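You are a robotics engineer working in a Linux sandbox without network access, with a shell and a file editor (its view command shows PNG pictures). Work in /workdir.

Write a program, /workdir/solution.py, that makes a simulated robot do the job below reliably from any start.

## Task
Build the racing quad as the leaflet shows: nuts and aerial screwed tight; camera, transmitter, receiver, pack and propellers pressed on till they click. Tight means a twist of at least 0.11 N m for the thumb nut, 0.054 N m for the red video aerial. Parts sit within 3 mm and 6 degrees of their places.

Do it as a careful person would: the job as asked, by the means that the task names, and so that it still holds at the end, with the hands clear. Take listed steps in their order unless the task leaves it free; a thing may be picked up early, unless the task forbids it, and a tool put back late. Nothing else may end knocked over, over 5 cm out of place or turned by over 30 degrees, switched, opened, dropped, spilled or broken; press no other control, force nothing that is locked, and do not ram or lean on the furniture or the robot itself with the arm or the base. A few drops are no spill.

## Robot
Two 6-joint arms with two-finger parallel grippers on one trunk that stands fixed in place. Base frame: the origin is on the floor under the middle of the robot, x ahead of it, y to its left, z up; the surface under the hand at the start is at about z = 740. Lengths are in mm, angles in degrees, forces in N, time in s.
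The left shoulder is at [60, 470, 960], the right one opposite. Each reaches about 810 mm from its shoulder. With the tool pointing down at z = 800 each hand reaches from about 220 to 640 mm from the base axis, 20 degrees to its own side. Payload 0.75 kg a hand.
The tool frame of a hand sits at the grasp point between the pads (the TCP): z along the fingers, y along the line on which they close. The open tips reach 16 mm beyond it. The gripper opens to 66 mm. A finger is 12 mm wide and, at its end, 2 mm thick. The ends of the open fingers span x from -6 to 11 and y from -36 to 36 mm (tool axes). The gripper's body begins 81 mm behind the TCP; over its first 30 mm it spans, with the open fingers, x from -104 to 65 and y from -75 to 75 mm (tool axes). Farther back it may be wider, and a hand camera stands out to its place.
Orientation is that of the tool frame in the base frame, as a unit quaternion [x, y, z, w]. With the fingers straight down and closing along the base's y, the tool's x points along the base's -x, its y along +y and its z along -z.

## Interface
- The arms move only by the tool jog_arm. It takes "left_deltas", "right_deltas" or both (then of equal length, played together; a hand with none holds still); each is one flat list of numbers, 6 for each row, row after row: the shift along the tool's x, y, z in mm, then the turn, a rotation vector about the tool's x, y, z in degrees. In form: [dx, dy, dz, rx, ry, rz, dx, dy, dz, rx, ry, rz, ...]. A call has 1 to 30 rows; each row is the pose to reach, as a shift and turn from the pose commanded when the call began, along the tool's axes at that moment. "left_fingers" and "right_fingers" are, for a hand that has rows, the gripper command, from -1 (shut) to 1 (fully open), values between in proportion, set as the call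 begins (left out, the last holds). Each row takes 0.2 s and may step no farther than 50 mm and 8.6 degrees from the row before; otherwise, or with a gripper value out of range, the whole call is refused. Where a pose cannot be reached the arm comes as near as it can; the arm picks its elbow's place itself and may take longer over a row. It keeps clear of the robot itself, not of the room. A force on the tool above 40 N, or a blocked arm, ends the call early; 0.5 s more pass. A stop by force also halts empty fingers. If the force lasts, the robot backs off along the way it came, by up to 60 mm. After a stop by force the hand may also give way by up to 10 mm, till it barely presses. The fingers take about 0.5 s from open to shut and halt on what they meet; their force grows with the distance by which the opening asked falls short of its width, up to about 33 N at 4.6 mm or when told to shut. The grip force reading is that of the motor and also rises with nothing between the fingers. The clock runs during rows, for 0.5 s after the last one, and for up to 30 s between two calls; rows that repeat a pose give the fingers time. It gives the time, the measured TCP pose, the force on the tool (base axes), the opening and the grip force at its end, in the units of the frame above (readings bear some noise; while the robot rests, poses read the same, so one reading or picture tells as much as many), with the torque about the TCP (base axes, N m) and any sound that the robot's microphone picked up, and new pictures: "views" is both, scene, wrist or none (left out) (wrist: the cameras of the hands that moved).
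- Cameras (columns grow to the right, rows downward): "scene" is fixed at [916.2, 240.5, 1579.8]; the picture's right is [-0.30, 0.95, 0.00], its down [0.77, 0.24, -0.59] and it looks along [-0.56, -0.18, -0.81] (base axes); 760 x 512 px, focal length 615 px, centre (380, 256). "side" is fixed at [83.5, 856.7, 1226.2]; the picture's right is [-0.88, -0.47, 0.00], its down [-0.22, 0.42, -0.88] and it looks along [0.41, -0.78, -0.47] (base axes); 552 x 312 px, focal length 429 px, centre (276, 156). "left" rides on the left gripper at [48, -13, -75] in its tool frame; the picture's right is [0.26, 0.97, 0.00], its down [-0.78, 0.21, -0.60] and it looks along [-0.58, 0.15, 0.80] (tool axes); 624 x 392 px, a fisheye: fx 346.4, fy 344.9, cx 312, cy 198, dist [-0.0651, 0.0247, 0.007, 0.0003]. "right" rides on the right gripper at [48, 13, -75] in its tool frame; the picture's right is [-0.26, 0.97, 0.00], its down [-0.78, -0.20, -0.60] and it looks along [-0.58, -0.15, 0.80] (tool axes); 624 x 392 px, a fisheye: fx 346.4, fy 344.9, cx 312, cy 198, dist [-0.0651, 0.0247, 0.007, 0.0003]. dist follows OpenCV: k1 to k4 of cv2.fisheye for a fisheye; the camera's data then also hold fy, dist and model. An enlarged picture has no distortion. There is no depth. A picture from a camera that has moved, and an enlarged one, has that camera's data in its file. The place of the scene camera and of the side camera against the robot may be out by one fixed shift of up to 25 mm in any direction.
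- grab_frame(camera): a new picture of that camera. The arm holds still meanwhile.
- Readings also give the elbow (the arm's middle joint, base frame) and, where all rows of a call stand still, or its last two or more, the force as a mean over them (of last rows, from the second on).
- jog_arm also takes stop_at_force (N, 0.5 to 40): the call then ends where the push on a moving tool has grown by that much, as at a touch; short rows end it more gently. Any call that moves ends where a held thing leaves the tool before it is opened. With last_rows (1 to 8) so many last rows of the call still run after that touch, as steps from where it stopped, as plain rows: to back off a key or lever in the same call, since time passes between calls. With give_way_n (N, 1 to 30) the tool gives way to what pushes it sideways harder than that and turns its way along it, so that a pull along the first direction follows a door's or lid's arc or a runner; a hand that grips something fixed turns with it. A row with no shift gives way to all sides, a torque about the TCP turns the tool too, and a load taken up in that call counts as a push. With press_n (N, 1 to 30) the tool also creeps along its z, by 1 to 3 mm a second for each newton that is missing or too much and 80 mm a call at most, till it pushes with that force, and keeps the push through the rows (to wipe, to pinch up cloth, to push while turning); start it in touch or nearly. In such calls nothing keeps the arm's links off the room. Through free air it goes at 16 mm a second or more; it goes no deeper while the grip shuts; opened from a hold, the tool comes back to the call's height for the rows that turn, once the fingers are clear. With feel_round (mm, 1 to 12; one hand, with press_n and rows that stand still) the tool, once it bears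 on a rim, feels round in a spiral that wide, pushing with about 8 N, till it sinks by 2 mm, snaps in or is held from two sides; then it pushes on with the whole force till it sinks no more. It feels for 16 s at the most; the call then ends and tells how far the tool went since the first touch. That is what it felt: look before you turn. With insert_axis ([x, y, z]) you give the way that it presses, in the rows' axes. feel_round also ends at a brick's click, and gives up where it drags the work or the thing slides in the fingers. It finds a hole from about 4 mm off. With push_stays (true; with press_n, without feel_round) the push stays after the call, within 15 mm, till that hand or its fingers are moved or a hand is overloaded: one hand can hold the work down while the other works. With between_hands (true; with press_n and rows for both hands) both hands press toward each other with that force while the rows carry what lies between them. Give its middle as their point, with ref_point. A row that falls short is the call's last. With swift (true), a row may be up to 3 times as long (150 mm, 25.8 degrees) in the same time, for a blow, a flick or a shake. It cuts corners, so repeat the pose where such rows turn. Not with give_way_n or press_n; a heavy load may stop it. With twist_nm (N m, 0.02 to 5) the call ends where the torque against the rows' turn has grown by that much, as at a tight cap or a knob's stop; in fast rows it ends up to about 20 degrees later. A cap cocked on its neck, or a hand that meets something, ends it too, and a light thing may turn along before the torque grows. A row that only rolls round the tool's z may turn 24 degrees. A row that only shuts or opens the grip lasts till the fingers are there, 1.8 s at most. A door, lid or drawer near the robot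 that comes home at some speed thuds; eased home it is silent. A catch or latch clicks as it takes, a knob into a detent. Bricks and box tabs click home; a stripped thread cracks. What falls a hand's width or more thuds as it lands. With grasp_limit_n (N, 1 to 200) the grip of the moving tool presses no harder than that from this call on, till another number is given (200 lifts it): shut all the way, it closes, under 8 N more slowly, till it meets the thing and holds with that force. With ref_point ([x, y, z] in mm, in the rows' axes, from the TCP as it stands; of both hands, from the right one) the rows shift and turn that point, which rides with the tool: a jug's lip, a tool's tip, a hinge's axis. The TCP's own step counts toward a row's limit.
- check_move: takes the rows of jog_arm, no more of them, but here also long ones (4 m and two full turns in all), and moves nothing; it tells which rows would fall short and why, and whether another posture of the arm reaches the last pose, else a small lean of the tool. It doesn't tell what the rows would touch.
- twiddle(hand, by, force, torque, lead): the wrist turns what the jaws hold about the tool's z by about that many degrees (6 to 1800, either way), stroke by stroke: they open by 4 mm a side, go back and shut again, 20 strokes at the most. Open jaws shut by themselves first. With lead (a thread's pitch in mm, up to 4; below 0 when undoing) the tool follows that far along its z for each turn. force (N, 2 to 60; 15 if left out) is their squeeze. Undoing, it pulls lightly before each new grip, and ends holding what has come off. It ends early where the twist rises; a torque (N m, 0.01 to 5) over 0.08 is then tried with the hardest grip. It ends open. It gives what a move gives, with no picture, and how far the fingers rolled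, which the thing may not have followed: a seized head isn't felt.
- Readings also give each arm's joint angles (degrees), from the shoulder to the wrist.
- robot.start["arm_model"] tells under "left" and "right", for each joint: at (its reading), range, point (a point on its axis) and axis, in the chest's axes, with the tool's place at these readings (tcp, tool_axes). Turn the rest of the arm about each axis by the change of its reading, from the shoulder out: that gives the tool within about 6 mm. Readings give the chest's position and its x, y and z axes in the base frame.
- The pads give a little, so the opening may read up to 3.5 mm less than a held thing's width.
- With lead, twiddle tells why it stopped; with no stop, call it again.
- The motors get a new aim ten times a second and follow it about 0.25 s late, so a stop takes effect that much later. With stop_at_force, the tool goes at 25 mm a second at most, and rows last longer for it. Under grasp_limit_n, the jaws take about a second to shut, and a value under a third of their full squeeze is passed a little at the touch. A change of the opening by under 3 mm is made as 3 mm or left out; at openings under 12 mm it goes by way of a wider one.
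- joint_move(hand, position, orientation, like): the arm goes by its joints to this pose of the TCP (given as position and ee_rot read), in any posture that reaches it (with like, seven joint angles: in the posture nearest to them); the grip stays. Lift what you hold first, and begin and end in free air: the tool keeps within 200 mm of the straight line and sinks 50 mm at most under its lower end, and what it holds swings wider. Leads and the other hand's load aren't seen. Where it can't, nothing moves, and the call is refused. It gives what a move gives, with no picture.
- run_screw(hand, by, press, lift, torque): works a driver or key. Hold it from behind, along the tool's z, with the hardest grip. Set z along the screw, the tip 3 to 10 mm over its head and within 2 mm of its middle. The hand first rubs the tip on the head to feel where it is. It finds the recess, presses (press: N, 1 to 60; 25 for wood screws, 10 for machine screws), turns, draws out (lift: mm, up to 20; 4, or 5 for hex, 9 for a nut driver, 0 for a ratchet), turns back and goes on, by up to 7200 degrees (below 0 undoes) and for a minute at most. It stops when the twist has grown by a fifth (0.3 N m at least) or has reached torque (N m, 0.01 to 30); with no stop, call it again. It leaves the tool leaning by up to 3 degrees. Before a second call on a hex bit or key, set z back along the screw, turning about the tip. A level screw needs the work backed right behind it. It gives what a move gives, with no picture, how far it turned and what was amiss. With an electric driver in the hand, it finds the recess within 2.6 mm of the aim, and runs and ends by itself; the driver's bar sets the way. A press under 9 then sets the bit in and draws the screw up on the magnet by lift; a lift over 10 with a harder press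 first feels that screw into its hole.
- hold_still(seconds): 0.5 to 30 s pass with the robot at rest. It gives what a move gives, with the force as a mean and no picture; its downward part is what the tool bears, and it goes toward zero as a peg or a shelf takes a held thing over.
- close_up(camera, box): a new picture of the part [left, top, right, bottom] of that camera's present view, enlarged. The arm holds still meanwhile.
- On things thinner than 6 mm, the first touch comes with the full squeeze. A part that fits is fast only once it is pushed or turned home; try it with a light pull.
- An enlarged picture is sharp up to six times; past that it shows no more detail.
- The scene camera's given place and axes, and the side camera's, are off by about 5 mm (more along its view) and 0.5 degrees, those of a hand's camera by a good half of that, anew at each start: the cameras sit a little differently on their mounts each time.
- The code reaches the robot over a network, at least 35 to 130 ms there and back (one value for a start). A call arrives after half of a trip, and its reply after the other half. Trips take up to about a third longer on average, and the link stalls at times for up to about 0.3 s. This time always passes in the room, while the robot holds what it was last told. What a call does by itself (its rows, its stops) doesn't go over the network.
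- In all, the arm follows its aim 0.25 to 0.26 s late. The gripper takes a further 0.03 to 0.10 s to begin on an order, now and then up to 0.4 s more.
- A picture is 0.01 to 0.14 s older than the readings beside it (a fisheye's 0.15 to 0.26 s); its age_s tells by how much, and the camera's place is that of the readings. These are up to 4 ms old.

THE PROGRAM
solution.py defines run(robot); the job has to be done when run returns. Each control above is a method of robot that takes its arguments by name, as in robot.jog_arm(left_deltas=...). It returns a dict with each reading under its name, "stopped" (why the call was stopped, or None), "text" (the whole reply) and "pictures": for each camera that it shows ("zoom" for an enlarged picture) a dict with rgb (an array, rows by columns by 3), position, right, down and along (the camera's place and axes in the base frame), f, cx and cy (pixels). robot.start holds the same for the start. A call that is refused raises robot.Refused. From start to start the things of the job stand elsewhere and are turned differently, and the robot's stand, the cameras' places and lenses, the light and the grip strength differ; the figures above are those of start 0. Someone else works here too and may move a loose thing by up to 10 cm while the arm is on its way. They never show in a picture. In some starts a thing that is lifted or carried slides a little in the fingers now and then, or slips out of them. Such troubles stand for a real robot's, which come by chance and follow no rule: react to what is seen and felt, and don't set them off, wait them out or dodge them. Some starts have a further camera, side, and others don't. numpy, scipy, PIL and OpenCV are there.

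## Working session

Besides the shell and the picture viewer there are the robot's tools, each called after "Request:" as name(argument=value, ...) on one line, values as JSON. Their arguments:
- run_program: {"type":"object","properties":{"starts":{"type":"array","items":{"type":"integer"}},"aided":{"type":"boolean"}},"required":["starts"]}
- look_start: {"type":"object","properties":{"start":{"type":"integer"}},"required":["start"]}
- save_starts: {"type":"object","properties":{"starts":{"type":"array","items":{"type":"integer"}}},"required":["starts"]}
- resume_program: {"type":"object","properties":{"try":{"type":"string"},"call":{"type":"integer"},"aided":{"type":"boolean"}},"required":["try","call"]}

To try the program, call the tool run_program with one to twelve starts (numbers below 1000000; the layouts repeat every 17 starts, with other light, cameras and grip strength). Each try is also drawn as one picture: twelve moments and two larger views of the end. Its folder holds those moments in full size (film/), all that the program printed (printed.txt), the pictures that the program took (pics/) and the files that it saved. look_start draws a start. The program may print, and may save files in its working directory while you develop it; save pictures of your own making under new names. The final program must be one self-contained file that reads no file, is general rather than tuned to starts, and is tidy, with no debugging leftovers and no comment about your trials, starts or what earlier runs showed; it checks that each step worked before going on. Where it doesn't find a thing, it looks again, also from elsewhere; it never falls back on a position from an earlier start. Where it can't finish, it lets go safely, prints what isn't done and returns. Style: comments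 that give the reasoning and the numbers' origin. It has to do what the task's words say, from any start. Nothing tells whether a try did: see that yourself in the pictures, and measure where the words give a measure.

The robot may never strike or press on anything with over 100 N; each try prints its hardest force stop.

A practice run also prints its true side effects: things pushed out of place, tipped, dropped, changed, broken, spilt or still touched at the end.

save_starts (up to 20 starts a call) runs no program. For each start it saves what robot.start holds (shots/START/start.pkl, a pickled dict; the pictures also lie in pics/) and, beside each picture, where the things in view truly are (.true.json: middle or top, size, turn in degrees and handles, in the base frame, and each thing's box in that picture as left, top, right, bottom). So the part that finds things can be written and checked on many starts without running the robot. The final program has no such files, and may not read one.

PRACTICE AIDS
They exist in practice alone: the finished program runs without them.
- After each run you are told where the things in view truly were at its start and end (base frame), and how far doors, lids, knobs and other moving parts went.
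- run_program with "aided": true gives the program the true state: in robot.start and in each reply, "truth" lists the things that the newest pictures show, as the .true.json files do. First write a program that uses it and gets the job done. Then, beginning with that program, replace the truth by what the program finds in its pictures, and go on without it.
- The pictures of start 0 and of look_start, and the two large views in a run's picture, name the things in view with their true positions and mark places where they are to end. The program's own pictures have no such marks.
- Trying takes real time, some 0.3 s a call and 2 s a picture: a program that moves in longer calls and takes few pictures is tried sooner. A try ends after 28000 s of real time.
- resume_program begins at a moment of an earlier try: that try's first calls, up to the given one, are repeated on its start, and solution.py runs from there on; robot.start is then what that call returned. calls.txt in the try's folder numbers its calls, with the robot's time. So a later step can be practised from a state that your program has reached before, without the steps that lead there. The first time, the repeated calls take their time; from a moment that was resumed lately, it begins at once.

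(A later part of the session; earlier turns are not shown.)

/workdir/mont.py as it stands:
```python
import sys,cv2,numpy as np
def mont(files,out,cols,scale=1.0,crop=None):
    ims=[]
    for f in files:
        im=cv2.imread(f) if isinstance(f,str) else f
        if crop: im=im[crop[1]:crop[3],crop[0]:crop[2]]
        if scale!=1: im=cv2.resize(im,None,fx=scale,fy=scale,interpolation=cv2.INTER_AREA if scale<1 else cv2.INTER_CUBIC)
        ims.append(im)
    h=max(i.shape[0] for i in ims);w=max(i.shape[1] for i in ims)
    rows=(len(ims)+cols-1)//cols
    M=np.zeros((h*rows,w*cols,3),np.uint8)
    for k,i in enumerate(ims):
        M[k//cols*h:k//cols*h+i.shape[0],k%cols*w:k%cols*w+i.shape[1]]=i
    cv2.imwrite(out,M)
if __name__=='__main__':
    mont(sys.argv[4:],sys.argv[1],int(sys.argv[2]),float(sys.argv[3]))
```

```bash
cd /workdir && cat src/m_*.py src/n_*.py
```

```text
# ============================================================================
# Taking parts up, setting them down and putting them on their seats.
# ============================================================================
class Seat:
    """Where a part goes on its host, and how it is fixed there: 'lay', 'click' or 'screw'.

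    The host is the part on another seat.  'entry' is how far above its place the part
    first meets its pins or guides; 'keys' are the points of its foot that have to meet them.
    """

    def __init__(self, name, kind, under, at, entry, way, keys=((0, 0, 0),)):
        self.name, self.kind, self.under, self.at = name, kind, under, at
        self.entry, self.way, self.keys = entry, way, np.array(keys, float)
        self.part = None

    @property
    def host(self):
        return self.under.part

    def goals(self):
        """Every pose in which the part is right; one that is free to turn comes in steps of 20 degrees."""
        turns = 18 if self.kind in (PURPLE, GREEN, NUT, AERIAL) else self.kind.turns
        ways = pose(spin(2, np.arange(turns) * 360 / turns))
        if self.kind is NUT:
            ways = np.concatenate([ways, ways @ NUT.likes[1]])
        return self.host.T @ self.at @ ways

    def misses(self, T, goal):
        """How far each key is from its place, in the host's axes; a round part's turn does not count."""
        return (apply(T, self.keys) - apply(goal, self.keys)) @ self.host.T[:3, :3]


class Hands(Lookout):
    """The skills of the hands."""

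    def holding(self, arm):
        """The pads give, so the opening reads up to 3.5 mm less than the part is wide."""
        return -4.6 < arm.width - arm.held_width < 3

    def weigh(self, arm, picture, doubt=1.0):
        """Measure how the held part sits in the hand.  False if the picture does not show it there."""
        thing, tool = arm.held, picture.camera @ inv(arm.mount)
        others = nearby(thing.shape, tool @ arm.in_hand, self.bench.others(thing))

        def fitted(in_hand, scale):
            T = tool @ in_hand
            # The pads fix it across the fingers; along them it may slide, and it may turn between them.
            covariance = np.linalg.inv(belief(np.array([1, 2, 1]) * scale, np.array([0.8, 0.3, 0.8]) * scale, tool[:3, :3]))
            prior = np.linalg.inv(widened(covariance, apply(T, thing.shape.centre) - apply(tool, PAD)))
            return fit(thing.shape, T, [picture], prior, min(2.5 * scale, 6), others, 900)

        found = fitted(arm.in_hand, doubt)
        if found.quality < max(0.5, arm.weighed - 0.15):
            # It may have swung round between the pads, or slid along them.
            swings = [about(PAD, rot(Y, turn)) for turn in range(-48, 49, 8)]
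            slides = [shift(x, 0, z) for x in (-6, 0, 6) for z in (-5, 0, 5)]
            start = arm.in_hand
            for moves in (swings, slides, swings[4:9]):
                best = max((fitted(move @ start, 2.5) for move in moves), key=lambda one: one.quality)
                start = inv(tool) @ best.T
                found = best if best.quality > found.quality + 0.03 else found
                if found.quality > 0.6:
                    break
        arm.weighed = found.quality
        if found.quality > 0.3:
            arm.in_hand = inv(tool) @ found.T
        note(what='weigh', q=found.quality, n=picture.n, T=found.T, kind=thing.kind.name, in_hand=arm.in_hand)
        return found.quality > 0.3

    def snap_held(self, arm, seat=None, doubt=1.0, free=True):
        """A picture of the held part, and of its seat if it is near."""
        T, shape = arm.tool @ arm.in_hand, arm.held.shape
        middle = apply(T, shape.centre if seat is None else (shape.centre + seat.keys[0]) / 2)
        picture = self.snap(arm, middle, max(shape.radius + 15, 60), seat and seat.host, free)
        return self.holding(arm) and self.weigh(arm, picture, doubt)

    def release(self, arm):
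        """Open, no wider than there is room, and go straight up."""
        thing = arm.held
        thing.T = arm.tool @ arm.in_hand
        arm.fingers(self.bench.relief(thing).opening(arm.tool, max(arm.held_width, arm.width), 1.5))
        arm.held = None
        arm.rise(40)

    def pick(self, thing, plan):
        """Take a part up.  False if it has moved, or the fingers did not get it."""
        arm, grips = plan.arm, thing.kind.grips
        width, grip = grips.widths[plan.grip], grips.tools[plan.grip]
        tool = plan.start @ grip
        opening = self.bench.relief(thing).opening(tool, width + 0.6 * turn_of(inv(thing.T) @ plan.start), 3)
        if not self.travel(arm, arm.above(tool, PAD), opening):
            return False
        seen = self.snap(arm, thing.centre, max(thing.shape.radius + 15, 60), thing).host
        note(what='hover', q=seen.quality, off=gap(seen.T, thing.T))
        if seen.quality < 0.3:
            return False
        if not arm.settle(tool, PAD, 0.9, 3):
            thing.failed.append(grip)
            arm.rise(40)
            return False
        arm.held, arm.held_width, arm.weighed = thing, width, 0.0
        arm.in_hand = inv(arm.tool) @ plan.start
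        arm.in_hand[1, 3] = inv(grip)[1, 3]
        arm.fingers(0)
        note(what='grip', width=arm.width, expected=width)
        if not self.holding(arm):
            thing.failed.append(grip)
            arm.fingers(opening)
            arm.held = None
            arm.rise(40)
            return False
        self.bench.vacate(thing)
        arm.rise(35)
        self.snap_held(arm, doubt=2)
        return True

    def set_down(self, arm, tool):
        """Stand the held part on the mat, with the tool turned and placed about like this."""
        thing = arm.held
        for last in (False, True):
            T = shift(0, 0, MAT + 0.2 - apply(tool @ arm.in_hand, thing.shape.vertices)[:, 2].min()) @ tool
            T = shift(0, 0, max(0.3 - self.bench.relief(thing).finger_room(T[None], np.array([arm.width]))[0][0], 0)) @ T
            if last:
                arm.settle(T, PAD, 1.2, 1)
            elif not self.travel(arm, arm.above(T, PAD)) or not self.snap_held(arm):
                return False
        self.release(arm)
        thing.T = thing.kind.settled(thing.T, MAT)
        return True

    def aim(self, arm, seat, goal, offset):
        """Bring the held part just over its pins, checking by pictures till it is right to half a millimetre."""
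        hover = shift((seat.entry + 3) * seat.host.T[:3, 2] + offset) @ goal
        for k in range(5):
            if not arm.settle(hover @ inv(arm.in_hand), apply(arm.in_hand, seat.keys[0])) \
                    or not self.snap_held(arm, seat, 0.6):
                return False
            misses = seat.misses(arm.tool @ arm.in_hand, hover)
            note(what='aim', misses=misses, tries=k)
            if np.linalg.norm(misses[:, :2], axis=1).max() < 0.55 + 0.12 * k:
                break
        return True

    def height(self, arm, seat, goal):
        """How far the held part's highest key is above its place."""
        return seat.misses(arm.tool @ arm.in_hand, goal)[:, 2].max()

    def fits(self, arm, goal):
        """Whether the hand can bring the part there, as it now sits between the fingers."""
        tool = goal[None] @ inv(arm.in_hand)
        room = self.bench.relief(arm.held).finger_room(tool, np.array([arm.held_width]))[0][0]
        return leeway(arm.joints(tool[0])) > 1 and room > -1

    def engage(self, arm, seat, goal):
        """Get the held part onto its pins.  After a miss it tries again, a little to one side."""
        up = seat.host.T[:3, 2]
        depth = min(seat.entry, 6)
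        start = shift((seat.entry + 3) * up) @ goal @ inv(arm.in_hand)
        if not self.fits(arm, goal) or not self.travel(arm, arm.above(start, apply(arm.in_hand, seat.keys[0]))) or not self.snap_held(arm, seat):
            return False
        for attempt in range(6):
            offset = rot(Z, 137 * attempt) @ X * 0.35 * np.sqrt(max(attempt - 1, 0))
            if not self.aim(arm, seat, goal, offset):
                return False
            arm.creep(-up * (self.height(arm, seat, goal) - seat.entry + depth))
            by_reading = self.height(arm, seat, goal)
            if not self.snap_held(arm, seat, 1.5, False):
                return False
            note(what='engage', misses=seat.misses(arm.tool @ arm.in_hand, goal), reading=by_reading, force=arm.force)
            if self.height(arm, seat, goal) < seat.entry - 0.45 * depth:
                return True
            arm.rise(12)
        return False

    def press(self, arm, point, forces, before):
        """Push straight down at a point of the tool, harder and harder, till something clicks."""
        rest, last, heard = arm.aim.copy(), 0.0, False
        for force in forces:
            arm.send([rest + arm.flex(-f * Z, point) for f in (*np.linspace(last, force, 5)[1:], force, force)])
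            heard, last = arm.snaps > before, force
            note(what='press', force=force, read=arm.force, heard=heard, at=apply(arm.tool, point))
            if heard or arm.reply["stopped"]:
                break
        if not arm.reply["stopped"]:
            arm.send([rest + arm.flex(-f * Z, point) for f in np.linspace(last, 0, 4)[1:]])
        return heard

    def mount(self, arm, seat, goal):
        """Put the held part on its seat and let go.  False if it is still in the hand, or was lost."""
        before = arm.snaps
        if not self.engage(arm, seat, goal):
            return False
        up, thing = seat.host.T[:3, 2], arm.held
        for push in (0.5, 2, 4):
            arm.creep(-up * (self.height(arm, seat, goal) + push), 2.5)
            self.snap_held(arm, seat, 1.5, False)
            note(what='down', misses=seat.misses(arm.tool @ arm.in_hand, goal), force=arm.force)
            if self.height(arm, seat, goal) < 1.2 or seat.way != "lay":
                break
        if seat.way == "click":
            thing.clicked = arm.snaps > before or self.press(arm, PAD, (6, 12, 18, 24, 30), before)
        self.release(arm)
        return True

    def sight(self, seat):
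        """Measure a seat's host afresh: the base plate has play in its jig, and each part on its pins."""
        host = seat.host
        pictures = self.look(apply(host.T, seat.at[:3, 3]), 75, 2, 170)
        others = nearby(host.shape, host.T, self.bench.others(host))
        found = fit(host.shape, host.T, pictures, belief((0.7, 0.7, 2), 1), 3, others, 900)
        note(what='sight', q=found.quality, off=gap(found.T, host.T))
        if found.quality > 0.4:
            self.bench.move(host, found.T)
        return found.quality > 0.4

    def check(self, thing, seat):
        """Look at a part that was put on its seat.  True if it sits there."""
        host, radius = seat.host, max(thing.shape.radius + 20, 70)
        goal = min(seat.goals(), key=lambda goal: turn_of(inv(goal) @ thing.T))
        pictures = self.look(thing.centre, radius, 2, max(165, 2.2 * radius), host=host)
        others = nearby(thing.shape, goal, self.bench.others(thing))
        found = max((fit(thing.shape, T, pictures, belief(3, 2), 3, others, 900) for T in (goal, thing.T)),
                    key=lambda one: one.quality)
        misses, tilt = seat.misses(found.T, goal), angle(found.T[:3, 2], goal[:3, 2])
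        note(what='check', q=found.quality, misses=misses, turn=turn_of(inv(goal) @ found.T), tilt=tilt)
        on_host = inv(host.T) @ found.T
        seen = [picture.host.T for picture in pictures if picture.host.edges > 0.45]
        if seen:
            self.bench.move(host, between(seen[0], seen[-1], 0.5))
        thing.T = host.T @ on_host
        return found.quality > 0.35 and np.abs(misses).max() < 1.8 and tilt < 4


# ============================================================================
# The leaflet's steps.
# ============================================================================
def corners(x, y):
    return [(0, 0, 0)] + [(sx * x, sy * y, 0) for sx, sy in SIGNS]


class Builder(Hands):
    """Takes the steps in their order, and gets each part to its seat by whatever legs it needs."""

    def seats(self):
        """The seats in the leaflet's order; a host is mounted before the parts that go on it."""
        base = Seat("base plate", BASE, None, EYE, 0, "lay")
        base.part = self.bench.base
        arms = [Seat("motor arm", MOTOR_ARM, base, pose(rot(Z, heading((sx, sy))), (sx * STACK, sy * STACK, 0)),
                     27, "lay", [(0, 0, 0), (18.5, 0, 0)]) for sx, sy in SIGNS]
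        top = Seat("top plate", TOP, base, shift(0, 0, POST_TOP), 12, "lay", corners(POST_X, POST_Y))
        video = Seat("transmitter", TRANSMITTER, base, shift(TAIL_SEAT, 0, 0), 7, "click", corners(11, 12))
        nuts = [Seat("thumb nut", NUT, top, shift(sx * POST_X, sy * POST_Y, 3), 9, "screw") for sx, sy in SIGNS]
        kinds = [PURPLE if sx == sy else GREEN for sx, sy in SIGNS]
        return arms + [
            Seat("speed controller", CONTROLLER, base, shift(0, 0, 5), 22, "lay", corners(STACK, STACK)),
            Seat("flight controller", FLIGHT, base, shift(0, 0, 14), 13, "lay", corners(STACK, STACK)),
            video, Seat("camera", CAMERA, base, shift(NOSE_SEAT, 0, 0), 6, "click", corners(9.5, 9.5)), top, *nuts,
            Seat("receiver", RECEIVER, top, shift(-50, 0, 3), 5, "click", corners(4, 4)),
            Seat("pack", PACK, top, shift(4, 0, 3), 9, "click", corners(24, 17)),
            Seat("aerial", AERIAL, video, shift(SOCKET, 0, 18), 9, "screw")
        ] + [Seat(kind.name, kind, arm, shift(MOTOR, 0, 22.1), 8.1, "click") for kind, arm in zip(kinds, arms)]

    def drop_off(self, arm):
        """Get rid of a part that cannot go where it was meant to, or note that it has slipped out."""
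        thing = arm.held
        if self.holding(arm):
            arm.rise(20)
            thing.T = arm.tool @ arm.in_hand
            spots = free_spots(self.bench, thing, self.arms, False)
            tools = spots @ inv(arm.in_hand)
            costs = awkwardness(arm, tools) + np.linalg.norm(tools[:, :3, 3] - arm.tool[:3, 3], axis=1) / 200 \
                + self.bench.relief(thing).crowding(shift(0, 0, 3) @ tools, np.full(len(tools), arm.held_width), 1)
            if np.isfinite(costs).any() and self.set_down(arm, tools[costs.argmin()]):
                return
        thing.T = arm.tool @ arm.in_hand
        self.bench.lose(thing)
        arm.held = None
        arm.fingers(OPEN)
        arm.rise(30)

    def locate(self, thing):
        """Make sure where a loose part is, searching for it if need be."""
        for _ in range(3):
            if thing.T is None and not self.search(thing):
                return False
            if self.inspect(thing):
                return True
        return False

    def bring(self, thing, seat=None):
        """Take a part to a seat and check that it sits there, or with no seat to a place aside."""
        troubles, sighted = 0, False
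        for _ in range(14):
            if troubles > 5:
                break
            if seat:
                self.uncover(thing)
                if troubles or seat.host.kind is not BASE and not sighted:
                    sighted = self.sight(seat)
            leg = self.locate(thing) and plan(self.bench, self.arms, thing, seat)
            print(thing.kind.name, bool(seat), leg and (leg.arm.side, round(float(leg.cost), 1), leg.direct), self.arms[0].robot.n)
            if not leg or not self.pick(thing, leg):
                troubles += 1
                continue
            arm, grip, onto = leg.arm, thing.kind.grips.tools[leg.grip], seat and leg.direct
            if not (self.mount(arm, seat, leg.goal) if onto else self.set_down(arm, leg.goal @ grip)):
                troubles += 1
                thing.failed.append(grip)
                self.drop_off(arm)
            elif onto and not self.check(thing, seat):
                troubles += 1
            elif leg.direct:
                if seat:
                    thing.seat, seat.part = seat, thing
                return True
        return False

    def clear_site(self, seats):
        """Move the loose parts that lie where a motor arm is to go, or too near it to be picked up later."""
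        bench = self.bench
        site = bench.footprint([Thing(MOTOR_ARM, seat.goals()[0]) for seat in seats])
        for thing in bench.loose():
            if site.maps[16].take(Relief.cells(apply(thing.T, thing.shape.edge_points))).max() > 0:
                self.bring(thing)

    def uncover(self, thing):
        """Move what lies on a part; or, if it is nowhere to be seen, a part that is propped up on something."""
        bench = self.bench
        for other in sorted(bench.loose(), key=lambda other: -other.shape.radius):
            if other is thing or other.kind not in (TOP, PACK, MOTOR_ARM, CONTROLLER, FLIGHT):
                continue
            if thing.T is None:
                covers = other.kind is TOP and (other.T[2, 2] < 0.9995 or not other.fresh)
            else:
                over = Relief(bench.heights([other])).maps[2]
                points = apply(thing.T, thing.shape.face_points)
                covers = (over.take(Relief.cells(points)) > points[:, 2].max()).mean() > 0.12
            if covers:
                place = other.centre
                if self.bring(other) and thing.T is None:
                    thing.last = place
                return

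    def choose(self, seat):
        """Of the loose parts of the seat's kind, the one that is easiest to bring."""
        parts = [thing for thing in self.bench.things if thing.kind is seat.kind and not thing.seat]
        seen = [thing for thing in parts if thing.T is not None]
        if len(seen) < 2:
            return (seen or parts)[0]
        legs = [plan(self.bench, self.arms, thing, seat) for thing in seen]
        return seen[int(np.argmin([leg.cost if leg else np.inf for leg in legs]))]
```

```bash
cd /workdir && cat exp/e17.py exp/e16.py; cat dev/ed.py dev/ck.py dev/show.py
```

```text
def stroke(b,arm,thing,T,centre,width):
    leans,turns=np.arange(-45,46,5),np.arange(0,-360,-5)
    R=spin(2,turns)[None]@spin(1,leans)[:,None]@DOWN
    tools=pose(R,apply(T,centre)-R@(PAD-1.5*X)).reshape(-1,4,4)
    cost=awkwardness(arm,tools);ok=np.nonzero(cost<9)[0];free=np.zeros(len(tools),bool)
    free[ok]=np.isfinite(b.bench.relief(thing).crowding(tools[ok],np.full(len(ok),width),3))
    free=free.reshape(len(leans),-1);runs=np.cumprod([np.roll(free,-k,1) for k in range(37)],0).sum(0)-1
    i,j=np.unravel_index((runs-np.abs(leans)[:,None]/4-.3*np.nan_to_num(cost.reshape(runs.shape),posinf=9)).argmax(),runs.shape)
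    print('stroke lean',leans[i],'deg',5*runs[i,j]);return tools[i*len(turns)+j],5.*runs[i,j]
def arc(arm,tool,c,a0,a1,dz=0):
    return [arm.joints(shift(0,0,dz*s)@about(c,rot(Z,-(a0+(a1-a0)*s)))@tool) for s in np.linspace(0,1,int(abs(a1-a0)/5)+2)]
def tru(arm,name,c):
    r=arm.robot.close_up(camera=arm.side,box=[116,0,508,392]);t=r.get('truth') or [];t=t.get('things',[]) if isinstance(t,dict) else t
    if not tru.shown and t: print(str([x for x in t if name in str(x)])[:700]);tru.shown=True
    t=[x for x in t if name in str(x.get('name'))]
    if not t: return None
    x=min(t,key=lambda x:norm(np.array(x['centre'])-c));return x['centre'],x.get('yaw'),x.get('tilt')
tru.shown=False
def say(arm,tag,*more): print(tag,'w',arm.width,'gf',arm.reply[arm.side+'_grip_force'],'F',arm.force,'Tz',arm.reply[arm.side+'_torque'][2],'z',round(arm.tool[2,3],1),*more)
def screw_test(b,arm,seat,goal,variant):
    thing=arm.held;name='nut' if thing.kind is NUT else 'aerial';up=Z;c=goal[:3,3];cz,width=((0,0,6.8),13.8) if name=='nut' else ((0,0,63),18)
    start=shift((seat.entry+3)*up)@goal@inv(arm.in_hand)
    b.travel(arm,arm.above(start,apply(arm.in_hand,seat.keys[0])));b.snap_held(arm,seat);b.aim(arm,seat,goal,0*X)
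    arm.creep(-up*(b.height(arm,seat,goal)-seat.entry+4));b.snap_held(arm,seat,1.5,False)
    mid=c+(0,0,cz[2])-np.r_[b.bench.base.T[:2,3]-np.round((b.bench.base.T[:2,3]-(30,0))/50)*50-(30,0),0]
    say(arm,'down',seat.misses(arm.tool@arm.in_hand,goal),'lean',round(angle(arm.tool[:3,2],-Z)),tru(arm,name,mid))
    arm.creep(-up*3);b.snap_held(arm,seat,1.5,False);say(arm,'down2',seat.misses(arm.tool@arm.in_hand,goal),tru(arm,name,mid))
    tool=shift(0,0,-2)@arm.tool;path=[q for q in itertools.takewhile(lambda q:leeway(q)>4,arc(arm,tool,c,0,120))]
    arm.follow(path);b.snap_held(arm,seat,1.5,False);say(arm,'first',5*len(path),seat.misses(arm.tool@arm.in_hand,goal),tru(arm,name,mid))
    h=b.height(arm,seat,goal);b.release(arm);print('released',tru(arm,name,mid))
    thing.T=shift(0,0,h)@goal
    tool,deg=stroke(b,arm,thing,goal,cz,width)
    b.travel(arm,arm.above(shift(0,0,h)@tool,PAD),width+8);b.snap(arm,thing.centre,60,seat.host);arm.settle(shift(0,0,h)@tool,PAD,.9,2)
    if variant=='tw':
        for k,(by,tq) in enumerate([(360,.05),(720,.05),(1800,.05),(1800,.13),(360,.2),(360,.4),(360,1.)]):
            r=arm.robot.twiddle(hand=arm.side,by=by,torque=tq,lead=1.);arm.read(r);say(arm,f'tw {by} {tq}',r['time_s'],tru(arm,name,mid))
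        arm.read(arm.robot.joint_move(hand=arm.side,position=np.add(arm.reply[arm.side+'_position'],(0,0,60)).tolist(),orientation=arm.reply[arm.side+'_ee_rot']));arm.aim=arm.q.copy()
        return
    z0=None;still=0
    for k in range(30):
        T=shift(0,0,h)@tool
        arm.fingers(0,grasp_limit_n=[15,15,22,200][min(still,3)]);t0=arm.reply[arm.side+'_torque'][2]
        arm.follow(arc(arm,shift(0,0,-1)@T,c,0,deg)[1:]);t=tru(arm,name,mid);say(arm,f's{k} {t0}',t)
        if t:
            if z0 is not None: h+=t[0][2]-z0[0][2];still=still+1 if abs(wrap(t[1]-z0[1]))<12 else 0
            z0=t
        arm.fingers(width+8)
        if still>4: break
        arm.follow(arc(arm,shift(0,0,h)@tool,c,deg,0)[1:])
    arm.fingers(width+8,grasp_limit_n=200);arm.rise(40)
def run(robot):
    b=Builder(robot);TAG[0]='begin'
    if not b.begin(): return print('no begin')
    print('missing',[t.kind.name for t in b.bench.things if t.T is None])
    seats=b.seats();checkpoint((b,seats),'begin');dx=b.bench.base.T[0,3];dy=b.bench.base.T[1,3]
    s=seats[6] if dy<-25 else seats[8]
    TAG[0]=s.name;ok=b.bring(b.choose(s),s);print(s.name,ok);checkpoint((b,seats),s.name)
    for s,variant in [(seats[15],'own')] if dy<-25 else [(seats[10],'tw'),(seats[9],'own')] if dy<25 else [(seats[10],'own'),(seats[11],'own')]:
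        b.mount=lambda arm,seat,goal:screw_test(b,arm,seat,goal,variant) or True
        b.check=lambda thing,seat:print('check',Builder.check(b,thing,seat)) or True
        TAG[0]=s.name;b.bring(b.choose(s),s);del b.mount,b.check;checkpoint((b,seats),s.name)
    for a in b.arms: b.park(a)
def run(robot):
    b=Builder(robot);TAG[0]='begin'
    if not b.begin(): return print('no begin')
    print('missing',[t.kind.name for t in b.bench.things if t.T is None])
    seats=b.seats();checkpoint((b,seats),'begin');TAG[0]='clear';b.clear_site(seats[:4])
    for s in seats:
        TAG[0]=s.name;ok=b.bring(b.choose(s),s);print(s.name,'OK' if ok else 'FAILED');checkpoint((b,seats),s.name)
        if not ok: break
    for a in b.arms: b.park(a)
def sub(f,a,b):
    f='/workdir/src/'+next(n for n in __import__('os').listdir('/workdir/src') if n.startswith(f+'_'))
    s=open(f).read();assert s.count(a)==1,(f,a,s.count(a));open(f,'w').write(s.replace(a,b))
def cut(f,a,b,new):
    "replace from the start of a up to (not including) b"
    f='/workdir/src/'+next(n for n in __import__('os').listdir('/workdir/src') if n.startswith(f+'_'))
    s=open(f).read();assert s.count(a)==1,(f,a,s.count(a));i=s.index(a);j=s.index(b,i+1) if b else len(s);open(f,'w').write(s[:i]+new+s[j:])
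exec(open('/workdir/dev/show.py').read().split("if __name__")[0])
exec(open('/workdir/dev/logwrap.py').read())
class _Dummy: n=0
_R[0]=_Dummy()
def load(run,k=-1):
    fs=sorted(glob.glob(f'/workdir/runs/{run}*/ckpt_*.pkl'),key=lambda f:int(f.split('_')[-1][:-4]))
    f=fs[k] if k<20 else next(f for f in fs if f.endswith(f'_{k}.pkl'));print(f);return restore(f)
def mapim(bench):
    h=bench.heights(bench.known());im=np.dstack([np.clip((h-735)*5,0,255)]*3).astype(np.uint8);im[...,1]+=(bench.bare*50).astype(np.uint8)*(im[...,1]<200)
    m=(bench.middle-Relief.LOW).astype(int);return np.ascontiguousarray(im[m[0]-220:m[0]+200,max(m[1]-480,0):m[1]+480])
exec(open('/workdir/dev/lib.py').read())
def notes(R,lo=0,hi=1e9,what=None):
    for n in R.notes:
        if lo<=n['call']<=hi and n['what']!='state' and (what is None or n['what'] in what):
            d={k:(np.round(v,2).tolist() if isinstance(v,(np.ndarray,float,np.floating)) else v) for k,v in n.items() if k not in('k','tag','what','T','call','in_hand','n')}
            if 'in_hand' in n: d['ih']=np.round(np.r_[np.degrees(log_rot(n['in_hand'][:3,:3])),n['in_hand'][:3,3]],1).tolist()
            if 'misses' in d and len(d['misses'])>2: m=n['misses'];d['misses']=np.round(np.r_[m[0],np.abs(m).max(0)],2).tolist()
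            print(n['call'],n['what'],' '.join(f'{k}={v}' for k,v in d.items()).replace(', ',' '))
KINDS={k.name:k for k in KIT+[BASE]}
def overlay(R,n,size=400,crop=False,plain=False):
    p=R.pic(n);l=next(l for l in R.pics if l['n']==n);items=[]
    for m in R.notes:
        if m.get('n')==n and 'T' in m: items.append((KINDS[m['kind']].shape,m['T']))
    im=draw(p,[] if plain else items,size=size,crop=crop);cv2.putText(im,str(n),(4,16),0,.55,(0,255,255),2);return im
def sheet(R,ns,cols=3,size=400,**k): mont([overlay(R,n,size,**k) for n in ns],'pics/m.png',cols,1)
if __name__=='__main__':
    R=Run(sys.argv[1]);a=sys.argv[2:]
    if a and a[0]=='p': sheet(R,[int(x) for x in a[1:]],min(3,len(a)-1),420 if len(a)>3 else 624)
    elif a and a[0]=='r': sheet(R,[int(x) for x in a[1:]],min(3,len(a)-1),420 if len(a)>3 else 624,plain=True)
    else: notes(R,*[int(x) for x in a[:2]],what=a[2].split(',') if len(a)>2 else None)
```

```bash
cd /workdir && ls runs | tail -12 && cat dev/lib.py && for s in 0 4; do echo == $s; python3 dev/show.py 019_start$s 95 200 grip,weigh,aim,hover | cut -c1-150 | head -40; done
```

```text
015_start32
015_start33
016_start2
017_start0
017_start13
017_start2
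017_start6
018_start0
019_start0
019_start11
019_start14
019_start4
import os,sys,glob,pickle,json,time
os.environ['OMP_NUM_THREADS']='1';os.environ['OPENBLAS_NUM_THREADS']='1'
sys.path.insert(0,'/workdir');sys.path.insert(0,'/workdir/dev')
for _f in sorted(glob.glob('/workdir/src/*.py')): exec(compile(open(_f).read(),_f,'exec'))
np.set_printoptions(precision=2,suppress=True,linewidth=200)
from mont import mont
def draw(pic,items,others=(),im=None,crop=None,size=None):
    """items: [(shape,T)] -> BGR picture with outline points (green found, red not)"""
    im=pic.rgb[:,:,::-1].copy() if im is None else im;allp=[]
    for sh,T in items:
        l=outline(sh,T,pic,others,900)
        if len(l['index'])<6: continue
        w=max(.35,.9/np.median(l['scale']));o,m=edges_near(pic,l,2.5*w);s=(np.minimum(1.5*m,1)*np.exp(-.5*(o/w)**2)).max(1)
        for p,k in zip(l['pixels'],s): cv2.circle(im,(int(p[0]*16),int(p[1]*16)),7,(0,255,0) if k>.4 else (255,0,255),-1,cv2.LINE_AA,4)
        allp.append(l['pixels'])
    if crop and allp:
        P=np.concatenate(allp);c=(P.min(0)+P.max(0))/2;h=min(311,(P.max(0)-P.min(0)).max()/2+15);c=np.clip(c,h,623-h)
        im=im[int(c[1]-h):int(c[1]+h),int(c[0]-h):int(c[0]+h)]
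    if size: im=cv2.resize(im,(size,size),interpolation=cv2.INTER_AREA if im.shape[0]>size else cv2.INTER_CUBIC)
    return im
def err(A,B): return np.r_[np.degrees(log_rot(A[:3,:3]@B[:3,:3].T)),A[:3,3]-B[:3,3]]
class Run:
    """a try's log and pictures"""
    def __init__(s,name):
        s.dir=sorted(glob.glob(f'/workdir/runs/{name}*'))[0];s.L=pickle.load(open(s.dir+'/log.pkl','rb'));s.pics=[l for l in s.L if l['k']=='pic'];s.notes=[l for l in s.L if l['k']=='note']
        s.files=dict(zip([l['n'] for l in s.pics],sorted(glob.glob(s.dir+'/pics/*_zoom.png'),key=lambda f:int(f.split('/')[-1].split('_')[0]))[-len(s.pics):]));s.sends=[l for l in s.L if l['k']=='send'];s.calls=[l for l in s.L if l['k']=='call']
    def pic(s,l):
        if isinstance(l,int): l=next(p for p in s.pics if p['n']==l)
        p=Picture(dict(l,rgb=cv2.imread(s.files[l['n']])[:,:,::-1].copy()),l['camera'].copy(),l['grey']);p.q,p.width,p.side,p.n,p.tag=l['q'],l['width'],l['side'],l['n'],l['tag']
        if l['blockers']: p.blockers=[(FINGERS[s],T,1.0) for s,T in zip((-1,1),l['blockers'])]
        return p
== 0
108 hover q=0.52 off=[-0.0 -0.0 -0.0 0.06 0.09 -0.06]
114 grip width=12.2 expected=13.8
116 weigh q=0.4 kind=thumb nut ih=[-165.2 59.9 -14.3 0.7 0.3 19.3]
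118 weigh q=0.39 kind=thumb nut ih=[141.4 -51.5 -65.4 5.4 0.2 14.3]
120 weigh q=0.6 kind=thumb nut ih=[-157.5 57.1 -33.8 -2.4 0.1 19.4]
123 weigh q=0.58 kind=thumb nut ih=[-157.6 57.2 -33.4 -2.5 0.2 19.7]
126 weigh q=0.59 kind=thumb nut ih=[-157.2 57.0 -34.3 -3.0 0.3 19.8]
== 4
101 hover q=0.83 off=[-0.0 -0.0 0.0 0.07 -0.05 -0.03]
107 grip width=39.7 expected=41.2
109 weigh q=0.72 kind=top plate ih=[179.3 -0.1 15.6 -2.7 0.3 22.3]
112 weigh q=0.71 kind=top plate ih=[179.3 -0.2 15.5 -2.9 0.3 22.2]
118 weigh q=0.74 kind=top plate ih=[179.2 -0.2 15.5 -2.8 0.3 22.2]
118 aim misses=[0.06 -0.78 0.08 0.12 0.94 0.38] tries=0
127 weigh q=0.73 kind=top plate ih=[179.2 -0.1 15.5 -2.8 0.3 22.2]
127 aim misses=[-0.38 -0.27 0.47 0.42 0.38 0.52] tries=1
129 weigh q=0.75 kind=top plate ih=[-179.2 0.1 -16.5 -2.9 0.2 22.1]
137 weigh q=0.74 kind=top plate ih=[-179.2 0.1 -16.6 -2.9 0.2 22.2]
137 aim misses=[-0.11 0.58 0.9 0.2 0.82 1.08] tries=0
142 weigh q=0.74 kind=top plate ih=[-179.2 0.1 -16.6 -2.9 0.2 22.2]
142 aim misses=[-0.3 -0.29 0.97 0.33 0.37 1.19] tries=1
144 weigh q=0.74 kind=top plate ih=[179.2 -0.1 16.5 -2.8 0.2 22.1]
146 weigh q=0.72 kind=top plate ih=[179.2 -0.1 16.6 -2.9 0.2 22.1]
163 hover q=0.8 off=[-0.0 -0.0 -0.0 0.11 0.22 -0.07]
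169 grip width=12.7 expected=13.8
171 weigh q=0.56 kind=thumb nut ih=[0.2 179.9 0.2 2.0 0.3 19.3]
173 weigh q=0.55 kind=thumb nut ih=[0.8 131.3 -1.3 -2.5 0.4 17.3]
175 weigh q=0.55 kind=thumb nut ih=[1.0 131.2 -1.8 -2.6 0.5 17.3]
178 weigh q=0.54 kind=thumb nut ih=[1.1 131.4 -2.1 -2.6 0.7 17.3]
181 weigh q=0.57 kind=thumb nut ih=[-0.2 -178.9 1.7 1.9 0.7 19.6]
```

```bash
cd /workdir && cat src/h_*.py
```

```text
# ============================================================================
# Finding things.  Pictures from several sides are laid over each other, level
# by level, so that colours and edges add up where they truly are.  Each way in
# which a part can lie is tried against that, and the best tries are then fitted.
# ============================================================================
HUES = ("red", "orange", "yellow", "gold", "green", "blue", "purple", "wood", "cream", "white", "carbon", "any")
WAYS = 6                                # level edges are told apart in steps of 30 degrees


class Kind:
    """A kind of part.  'turns' is how often it looks alike in a turn about its z; 0 if round."""

    def __init__(self, name, shape, telltale, balance, turns=1, either_end=False, grips=()):
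        self.name, self.shape, self.turns = name, shape, turns
        self.grips = Grips(shape, grips) if grips else None
        self.telltale, self.balance = HUES.index(telltale), np.array(balance, float)
        self.likes = [pose(rot(Z, k * 360 / max(turns, 1))) for k in range(max(turns, 1))]
        self.likes += [about(self.balance, rot(X, 180))] * either_end
        self.rests, self.aliases = self._rests(), self._aliases()
        self.templates = [self._template(rest) for rest in self.rests]

    def _rests(self):
        """The poses in which it lies still: upright, or on a low face of its hull that its weight falls within."""
        planes = ConvexHull(self.shape.vertices - self.balance).equations
        feet = -planes[:, :3] * planes[:, 3:]
        planes = planes[(feet @ planes[:, :3].T + planes[:, 3]).max(1) < 0.02]
        planes = planes[(planes[:, 3] > 1.6 * planes[:, 3].max() - 2) | (planes[:, 2] < -0.99)]
        downs = []
        for plane in planes[np.argsort(0.1 * planes[:, 2] - planes[:, 3])]:
            if all(self.tilt_between(plane[:3], down) > 25 for down in downs):
                downs.append(plane[:3])
        return [self.grounded(align(down, -Z)) for down in sorted(downs, key=lambda down: down[2])]

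    def _aliases(self):
        """The turns that lay the largest solid roughly on itself; only details tell them apart."""
        corners = max((solid.vertices for solid in self.shape.solids), key=lambda v: np.ptp(v, axis=0).prod())
        size, middle, aliases = np.ptp(corners, axis=0), (corners.min(0) + corners.max(0)) / 2, [EYE]
        for R in Rotation.create_group("O").as_matrix():
            if np.abs(np.abs(R) @ size - size).max() < 5.5 and all(self.apart(about(middle, R), T) > 3 for T in aliases):
                aliases.append(about(middle, R))
        return aliases[1:]

    def tilt_between(self, a, b):
        """The angle between two directions of the part, as far as it can be told."""
        return min(angle(c, b) if self.turns else abs(angle(c, Z) - angle(b, Z))
                   for c in (like[:3, :3] @ a for like in self.likes))

    def grounded(self, R):
        """The pose, so turned, that has its balance over the origin and its lowest point at z = 0."""
        x, y, _ = R @ self.balance
        return pose(R, (-x, -y, -(self.shape.vertices @ R[2]).min()))

    def settled(self, T, ground):
        """The nearest pose in which it lies still on level ground of this height."""
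        up = T[2, :3]
        ups = [like[:3, :3] @ rest[2, :3] for like in self.likes for rest in self.rests]
        if not self.turns:
            ups = [rot(Z, heading(up) - heading(u)) @ u for u in ups]
        T = about(apply(T, self.balance), align(T[:3, :3] @ min(ups, key=lambda u: angle(u, up)), Z)) @ T
        return shift(0, 0, ground - apply(T, self.shape.vertices)[:, 2].min()) @ T

    def apart(self, A, B):
        """The mm between two poses, with their difference in turn counted at the part's rim."""
        turn = min(turn_of(R) if self.turns else angle(R[2], Z)
                   for R in (A[:3, :3].T @ (B @ like)[:3, :3] for like in self.likes))
        return norm(apply(A, self.balance) - apply(B, self.balance)) + np.radians(turn) * self.shape.radius

    def _template(self, rest):
        """What shows from above: points, their colours (-1 on edges), the edges' ways, weights."""
        shape, up = self.shape, rest[2, :3]
        hues = np.array([HUES.index({"black": "carbon"}.get(name, name if name in HUES else "any"))
                         for name in COLOURS])[shape.face_colours]
        faces = np.nonzero(shape.face_normals @ up > -0.1)[0]
        faces = faces[~shape.hides((shape.face_points + 0.5 * shape.face_normals)[faces], 900 * up)]
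        facing = shape.edge_normals @ up
        edges = np.nonzero((np.abs(shape.edge_along @ up) < 0.5) & np.where(
            shape.edge_sharp | shape.edge_printed, facing.max(0) > 0.4, facing[0] * facing[1] <= 0))[0][:200]
        edges = edges[~shape.hides(shape.edge_points[edges], 900 * up)][:70]
        # Each colour and each way of the edges is a group, and every group has to be borne out.
        patches = [faces[hues[faces] == hue] for hue in np.unique(hues[faces])]
        shares = np.sqrt([len(patch) for patch in patches])
        patches = [patch[:int(50 * share / shares.sum()) + 1] for patch, share in zip(patches, shares)]
        faces = np.concatenate(patches)
        lengthwise = np.abs(shape.edge_along[edges] @ rest[0, :3]) > 0.7
        groups = np.r_[hues[faces], -1 - lengthwise]
        members = groups[:, None] == np.unique(groups)
        return dict(points=np.r_[shape.face_points[faces], shape.edge_points[edges]],
                    hues=np.r_[hues[faces], np.full(len(edges), -1)],
                    ways=np.r_[np.zeros((len(faces), 3)), shape.edge_along[edges]],
                    means=(members / members.sum(0) / 255).astype(np.float32), shares=members.sum(0) / len(groups))


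class Volume:
    """For a box over the table: how far the pictures agree on each colour and on level edges."""

    STEP = np.array([2.0, 2.0, 3.0])

    def __init__(self, pictures, low, high, on_mat, others, top):
        self.low = np.r_[low, TABLE + 3]
        self.size = ((np.r_[high, top] - self.low) / self.STEP).astype(int) + 1
        nx, ny, nz = self.size
        maps = [self._maps(picture, on_mat, others) for picture in pictures]
        self.cells = np.zeros((nz, ny, nx, len(HUES) + WAYS + 2), np.uint8)
        for k in range(nz):
            total = np.zeros(self.cells.shape[1:], np.float32)
            for picture, layers in zip(pictures, maps):
                self._add(total, picture, layers, self.low + (0, 0, k * self.STEP[2]))
            self.cells[k] = 255 * total / (total[..., -1:] + 12)
        self.strides = np.array(self.cells.strides[2::-1])

    @staticmethod
    def _oddness(rgb, mat, wood, blur):
        """How much each pixel differs from the ground around it, be that mat or wood."""
        tone, odd = np.log(rgb + 0.03), np.ones(mat.shape, np.float32)
        for ground in (g for g in (mat, wood) if g.sum() > 50):
            around = np.median(tone[ground][::7], axis=0)
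            for tolerance in (0.3, 0.12, 0):
                off = tone - around
                miss = np.abs(off.mean(2)) + 3 * off.std(2)
                plain = (ground & (miss < tolerance)).astype(np.float32)
                around = around + cv2.blur(off * plain[..., None], (blur, blur)) \
                    / (cv2.blur(plain, (blur, blur)) + 0.02)[..., None]
            odd[ground] = np.clip(miss / 0.15 - 0.6, 0, 1)[ground]
        return odd

    def _maps(self, picture, on_mat, others):
        """At half size: the colours, the edges, the bare mat, and last what each pixel counts."""
        pixels = np.dstack(np.meshgrid(*(np.arange(0, n, 2, np.float32) for n in picture.size)))
        rays, hsv = picture.rays(pixels), picture.colour_at(pixels)
        reach = (picture.camera[2, 3] - MAT) / np.maximum(-rays[..., 2], 0.05)
        scale = picture.f / np.percentile(reach, 25)
        seen = (picture.open_view(others)[::2, ::2] > 0) & (rays[..., 2] < -0.05)
        floor = picture.on_level(pixels, MAT)
        mat = on_mat(floor)
        near = (floor[..., :2] > self.low[:2] - 10).all(-1) & (likeness(hsv, COLOUR_INDEX["wood"]) > 0.1)
        odd = self._oddness(picture.balanced[::2, ::2], seen & mat, seen & ~mat & near, int(40 * scale))
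        maps = [likeness(hsv, COLOUR_INDEX[name]) * (odd if name in ("cream", "white", "wood") else 1) for name in HUES[:-1]]
        maps.append(odd)
        spread = np.ones((int(1.2 * scale) | 1,) * 2, np.uint8)
        for k in range(WAYS):
            way = rot(Z, k * 180 / WAYS)[:, 0] @ picture.camera[:3, :3]
            along = unit(way[:2] - way[2] * (pixels - picture.middle) / picture.f)
            strength = picture.edge_strength(pixels, along[..., ::-1] * (-1, 1), 1.0 if scale < 3 else 2.0) ** 2
            maps.append(cv2.dilate((strength / (strength + 0.12 ** 2)).astype(np.float32), spread))
        maps += [mat * (1 - odd), np.ones_like(odd)]
        worth = seen * np.minimum(picture.f / reach / 1.6, 1) ** 2 * unit(rays)[..., 2] ** 2
        maps = (np.dstack(maps) * (255 * worth)[..., None]).astype(np.uint8)
        return [np.ascontiguousarray(maps[..., k:k + 4]) for k in range(0, maps.shape[2], 4)]

    def _add(self, total, picture, layers, origin):
        """Add a picture to one level, as far as 330 mm from under its camera."""
        eye = picture.camera[:3, 3]
        (x0, y0), (x1, y1) = (np.clip((eye[:2] + d - origin[:2]) // self.STEP[:2], 0, self.size[:2]).astype(int)
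                              for d in (-330, 330))
        if x0 == x1 or y0 == y1:
            return
        lens = np.array([[picture.f, 0, picture.middle[0]], [0, picture.f, picture.middle[1]], [0, 0, 2]])
        H = lens @ picture.camera[:3, :3].T @ np.c_[self.STEP * X, self.STEP * Y, origin + self.STEP * (x0, y0, 0) - eye]
        for k, layer in enumerate(layers):
            total[y0:y1, x0:x1, 4 * k:4 * k + 4] += cv2.warpPerspective(
                layer, H, (x1 - x0, y1 - y0), flags=cv2.INTER_LINEAR | cv2.WARP_INVERSE_MAP)

    def level(self, z, channel):
        """The x, y of a level's cells, and what one channel holds there (0 to 1)."""
        places = self.low[:2] + self.STEP[:2] * np.dstack(np.meshgrid(*(np.arange(n) for n in self.size[:2])))
        return places, self.cells[self._level(z), :, :, channel] / 255

    def _level(self, z):
        return int(np.clip(round((z - self.low[2]) / self.STEP[2]), 0, self.size[2] - 1))

    def _index(self, template, T):
        """Where the template's points lie in the cells, for each of these poses."""
        cells = np.rint((apply(T, template["points"]) - self.low) / self.STEP).astype(int)
        cells[..., 2] = np.clip(cells[..., 2], 0, self.size[2] - 1)
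        ways = template["ways"] @ np.swapaxes(T[..., :3, :3], -1, -2)
        ways = np.rint(np.arctan2(ways[..., 1], ways[..., 0]) * WAYS / np.pi).astype(int) % WAYS
        return cells @ self.strides + np.where(template["hues"] < 0, len(HUES) + ways, template["hues"])

    def _score(self, template, index):
        return np.exp(np.log(self.cells.take(index, mode="clip") @ template["means"] + 0.02) @ template["shares"])

    def _sweep(self, kind, rest, template, patch, hue):
        """The best try of all turns and heights that put a colour of the part on a patch of cells."""
        told = template["points"][template["hues"] == hue]
        told = told if len(told) else template["points"]
        x, y, z = apply(rest, told[np.linalg.norm(told - told.mean(0), axis=1).argmin()])
        period = 360 if rest[2, 2] < 0.99 else 360 / kind.turns if kind.turns else 1
        turned = pose(spin(2, np.arange(0, period, min(15, 500 / kind.shape.radius)))) @ shift(-x, -y, 0) @ rest
        tries = []
        for ground in TABLE + 4.5 * np.arange(5):
            shown = self.cells[self._level(ground + z), patch[:, 1], patch[:, 0], hue]
            cells = patch[shown >= 0.4 * shown.max()]
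            T = shift(*self.low[:2], ground) @ turned
            scores = self._score(template, (cells @ self.strides[:2])[:, None, None] + self._index(template, T))
            cell, k = np.unravel_index(scores.argmax(), scores.shape)
            tries.append((scores.max(), shift(*cells[cell] * self.STEP[:2], 0) @ T[k], template))
        return max(tries, key=lambda one: one[0])

    def _climb(self, kind, T, template):
        """Better a try by random steps that shrink."""
        rng = np.random.default_rng(0)
        for size in (1, 1, 0.8, 0.6, 0.4):
            steps = size * rng.normal(size=(120, 6)) * (0.1, 0.1, 0.08, 1.5, 1.5, 2)
            centre = apply(T, kind.balance)
            turns = Rotation.from_rotvec(steps[:, :3]).as_matrix()
            scores = self._score(template, self._index(template, pose(turns, centre + steps[:, 3:] - turns @ centre) @ T))
            best = np.argsort(-scores)[:10]
            step = steps[best].mean(0)
            T = shift(step[3:]) @ about(centre, exp_rot(step[:3])) @ T
        return scores[best].mean(), T

    def _patches(self, hue, top):
        """The cells within 13 mm of each peak of a colour below a height, strongest first."""
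        levels = self.cells[:self._level(top) + 1, :, :, hue].astype(np.float32)
        shown = np.max([cv2.GaussianBlur(level, (0, 0), 1.2) - 0.8 * cv2.blur(level, (31, 31)) for level in levels], 0)
        around = np.argwhere(np.hypot(*np.mgrid[-7:8, -7:8]) < 6.6) - 7
        for _ in range(30):
            _, value, _, peak = cv2.minMaxLoc(shown)
            if value < 35:
                return
            cv2.circle(shown, peak, 6, 0, -1)
            yield np.clip(peak + around, 0, self.size[:2] - 1)

    def guesses(self, kind, count, hue):
        """For so many of the likeliest places, the best score and pose for each way of lying."""
        places = [sorted((self._sweep(kind, *pair, patch, hue) for pair in zip(kind.rests, kind.templates)),
                         key=lambda one: -one[0]) for patch in self._patches(hue, MAT + 5 + kind.shape.vertices[:, 2].max())]
        kept = []
        for tries in sorted(places, key=lambda tries: -tries[0][0]):
            if len(kept) < count and all(kind.apart(tries[0][1], other[0][1]) > 12 for other in kept):
                kept.append([one for one in tries if one[0] > 0.75 * tries[0][0]])
        return [sorted((self._climb(kind, *one[1:]) for one in tries), key=lambda one: -one[0]) for tries in kept]


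def best_views(pictures, shape, T, count=4):
    """The pictures that show most of a thing, and largest."""
    points = apply(T, shape.face_points[:30])
    worth = [p.shows(points).mean() * min(p.f / norm(points.mean(0) - p.camera[:3, 3]), 5) for p in pictures]
    return [pictures[i] for i in np.argsort(worth)[::-1][:count] if worth[i] > 0.3 * max(worth)]


def overlaps(shape, T, others):
    """Whether a thing would reach well into one of the others."""
    points = shape.face_points[:150] - 1.5 * shape.face_normals[:150]
    points = apply(T, points[shape.depth(points) < -1])
    return any((other.depth(apply(inv(at), points)) < -0.7).mean() > 0.05 for other, at in others)


def nearby(shape, T, others, reach=80):
    centre = apply(T, shape.centre)
    return [(other, at) for other, at in others if norm(apply(at, other.centre) - centre) < reach + other.radius]


def best_fit(kind, guesses, pictures, others, thorough=False):
    """The best fit from these guesses at one place, if there is a likely one."""
    near = nearby(kind.shape, guesses[0], others)
    pictures = best_views(pictures, kind.shape, guesses[0])

    def worth(found):
        # The more edges a pose explains, the better; and a part seldom lies on its back.
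        quality = found.quality + 0.02 * np.trunc(1.25 * found.T[2, 2]) - overlaps(kind.shape, found.T, near)
        return (quality - 0.3) * found.length ** 0.7

    def fitted(T, reach):
        found = fit(kind.shape, T, pictures, belief(8, 3), reach, near, 300)
        found.T = max((found.T @ like for like in kind.likes), key=lambda T: round(T[2, 2], 3))
        return found

    best = max((fitted(T, 4) for T in guesses), key=worth)
    for _ in range(2 if thorough else 1):
        if best.quality > 0.33:
            best = max([best] + [fitted(best.T @ alias, 3) for alias in kind.aliases], key=worth)
    return best if best.quality > 0.43 and worth(best) > 0 else None


def find_all(kinds, pictures, low, high, on_mat, others):
    """Pairs of kind and fit for as many of these parts as the pictures show within a box.

    Large parts come first and are then masked, since they smear their colour far around.
    The last pass looks at whatever is left over, for parts that hide their telltale colour.
    """
    found, others, wanted = [], list(others), list(kinds)
    for least, hue in ((25, None), (0, None), (0, None), (0, HUES.index("any"))):
        now = collections.Counter(kind for kind in wanted if kind.shape.radius > least)
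        if not now:
            continue
        volume = Volume(pictures, low, high, on_mat, others, MAT + (81 if AERIAL in now else 51))
        guesses, fits = {kind: volume.guesses(kind, count + 3, hue or kind.telltale) for kind, count in now.items()}, []
        del volume
        for kind, places in guesses.items():
            enough = max([0.3] + [0.65 * tries[0][0] for tries in places])
            fits += [(kind, best_fit(kind, [T for _, T in tries[:4]], pictures, others))
                     for tries in places if tries[0][0] > enough]
        for kind, one in sorted((pair for pair in fits if pair[1]), key=lambda pair: -pair[1].quality):
            if kind in wanted and not overlaps(kind.shape, one.T, nearby(kind.shape, one.T, others)):
                wanted.remove(kind)
                found.append((kind, one))
                others.append((kind.shape, one.T))
    return found
```

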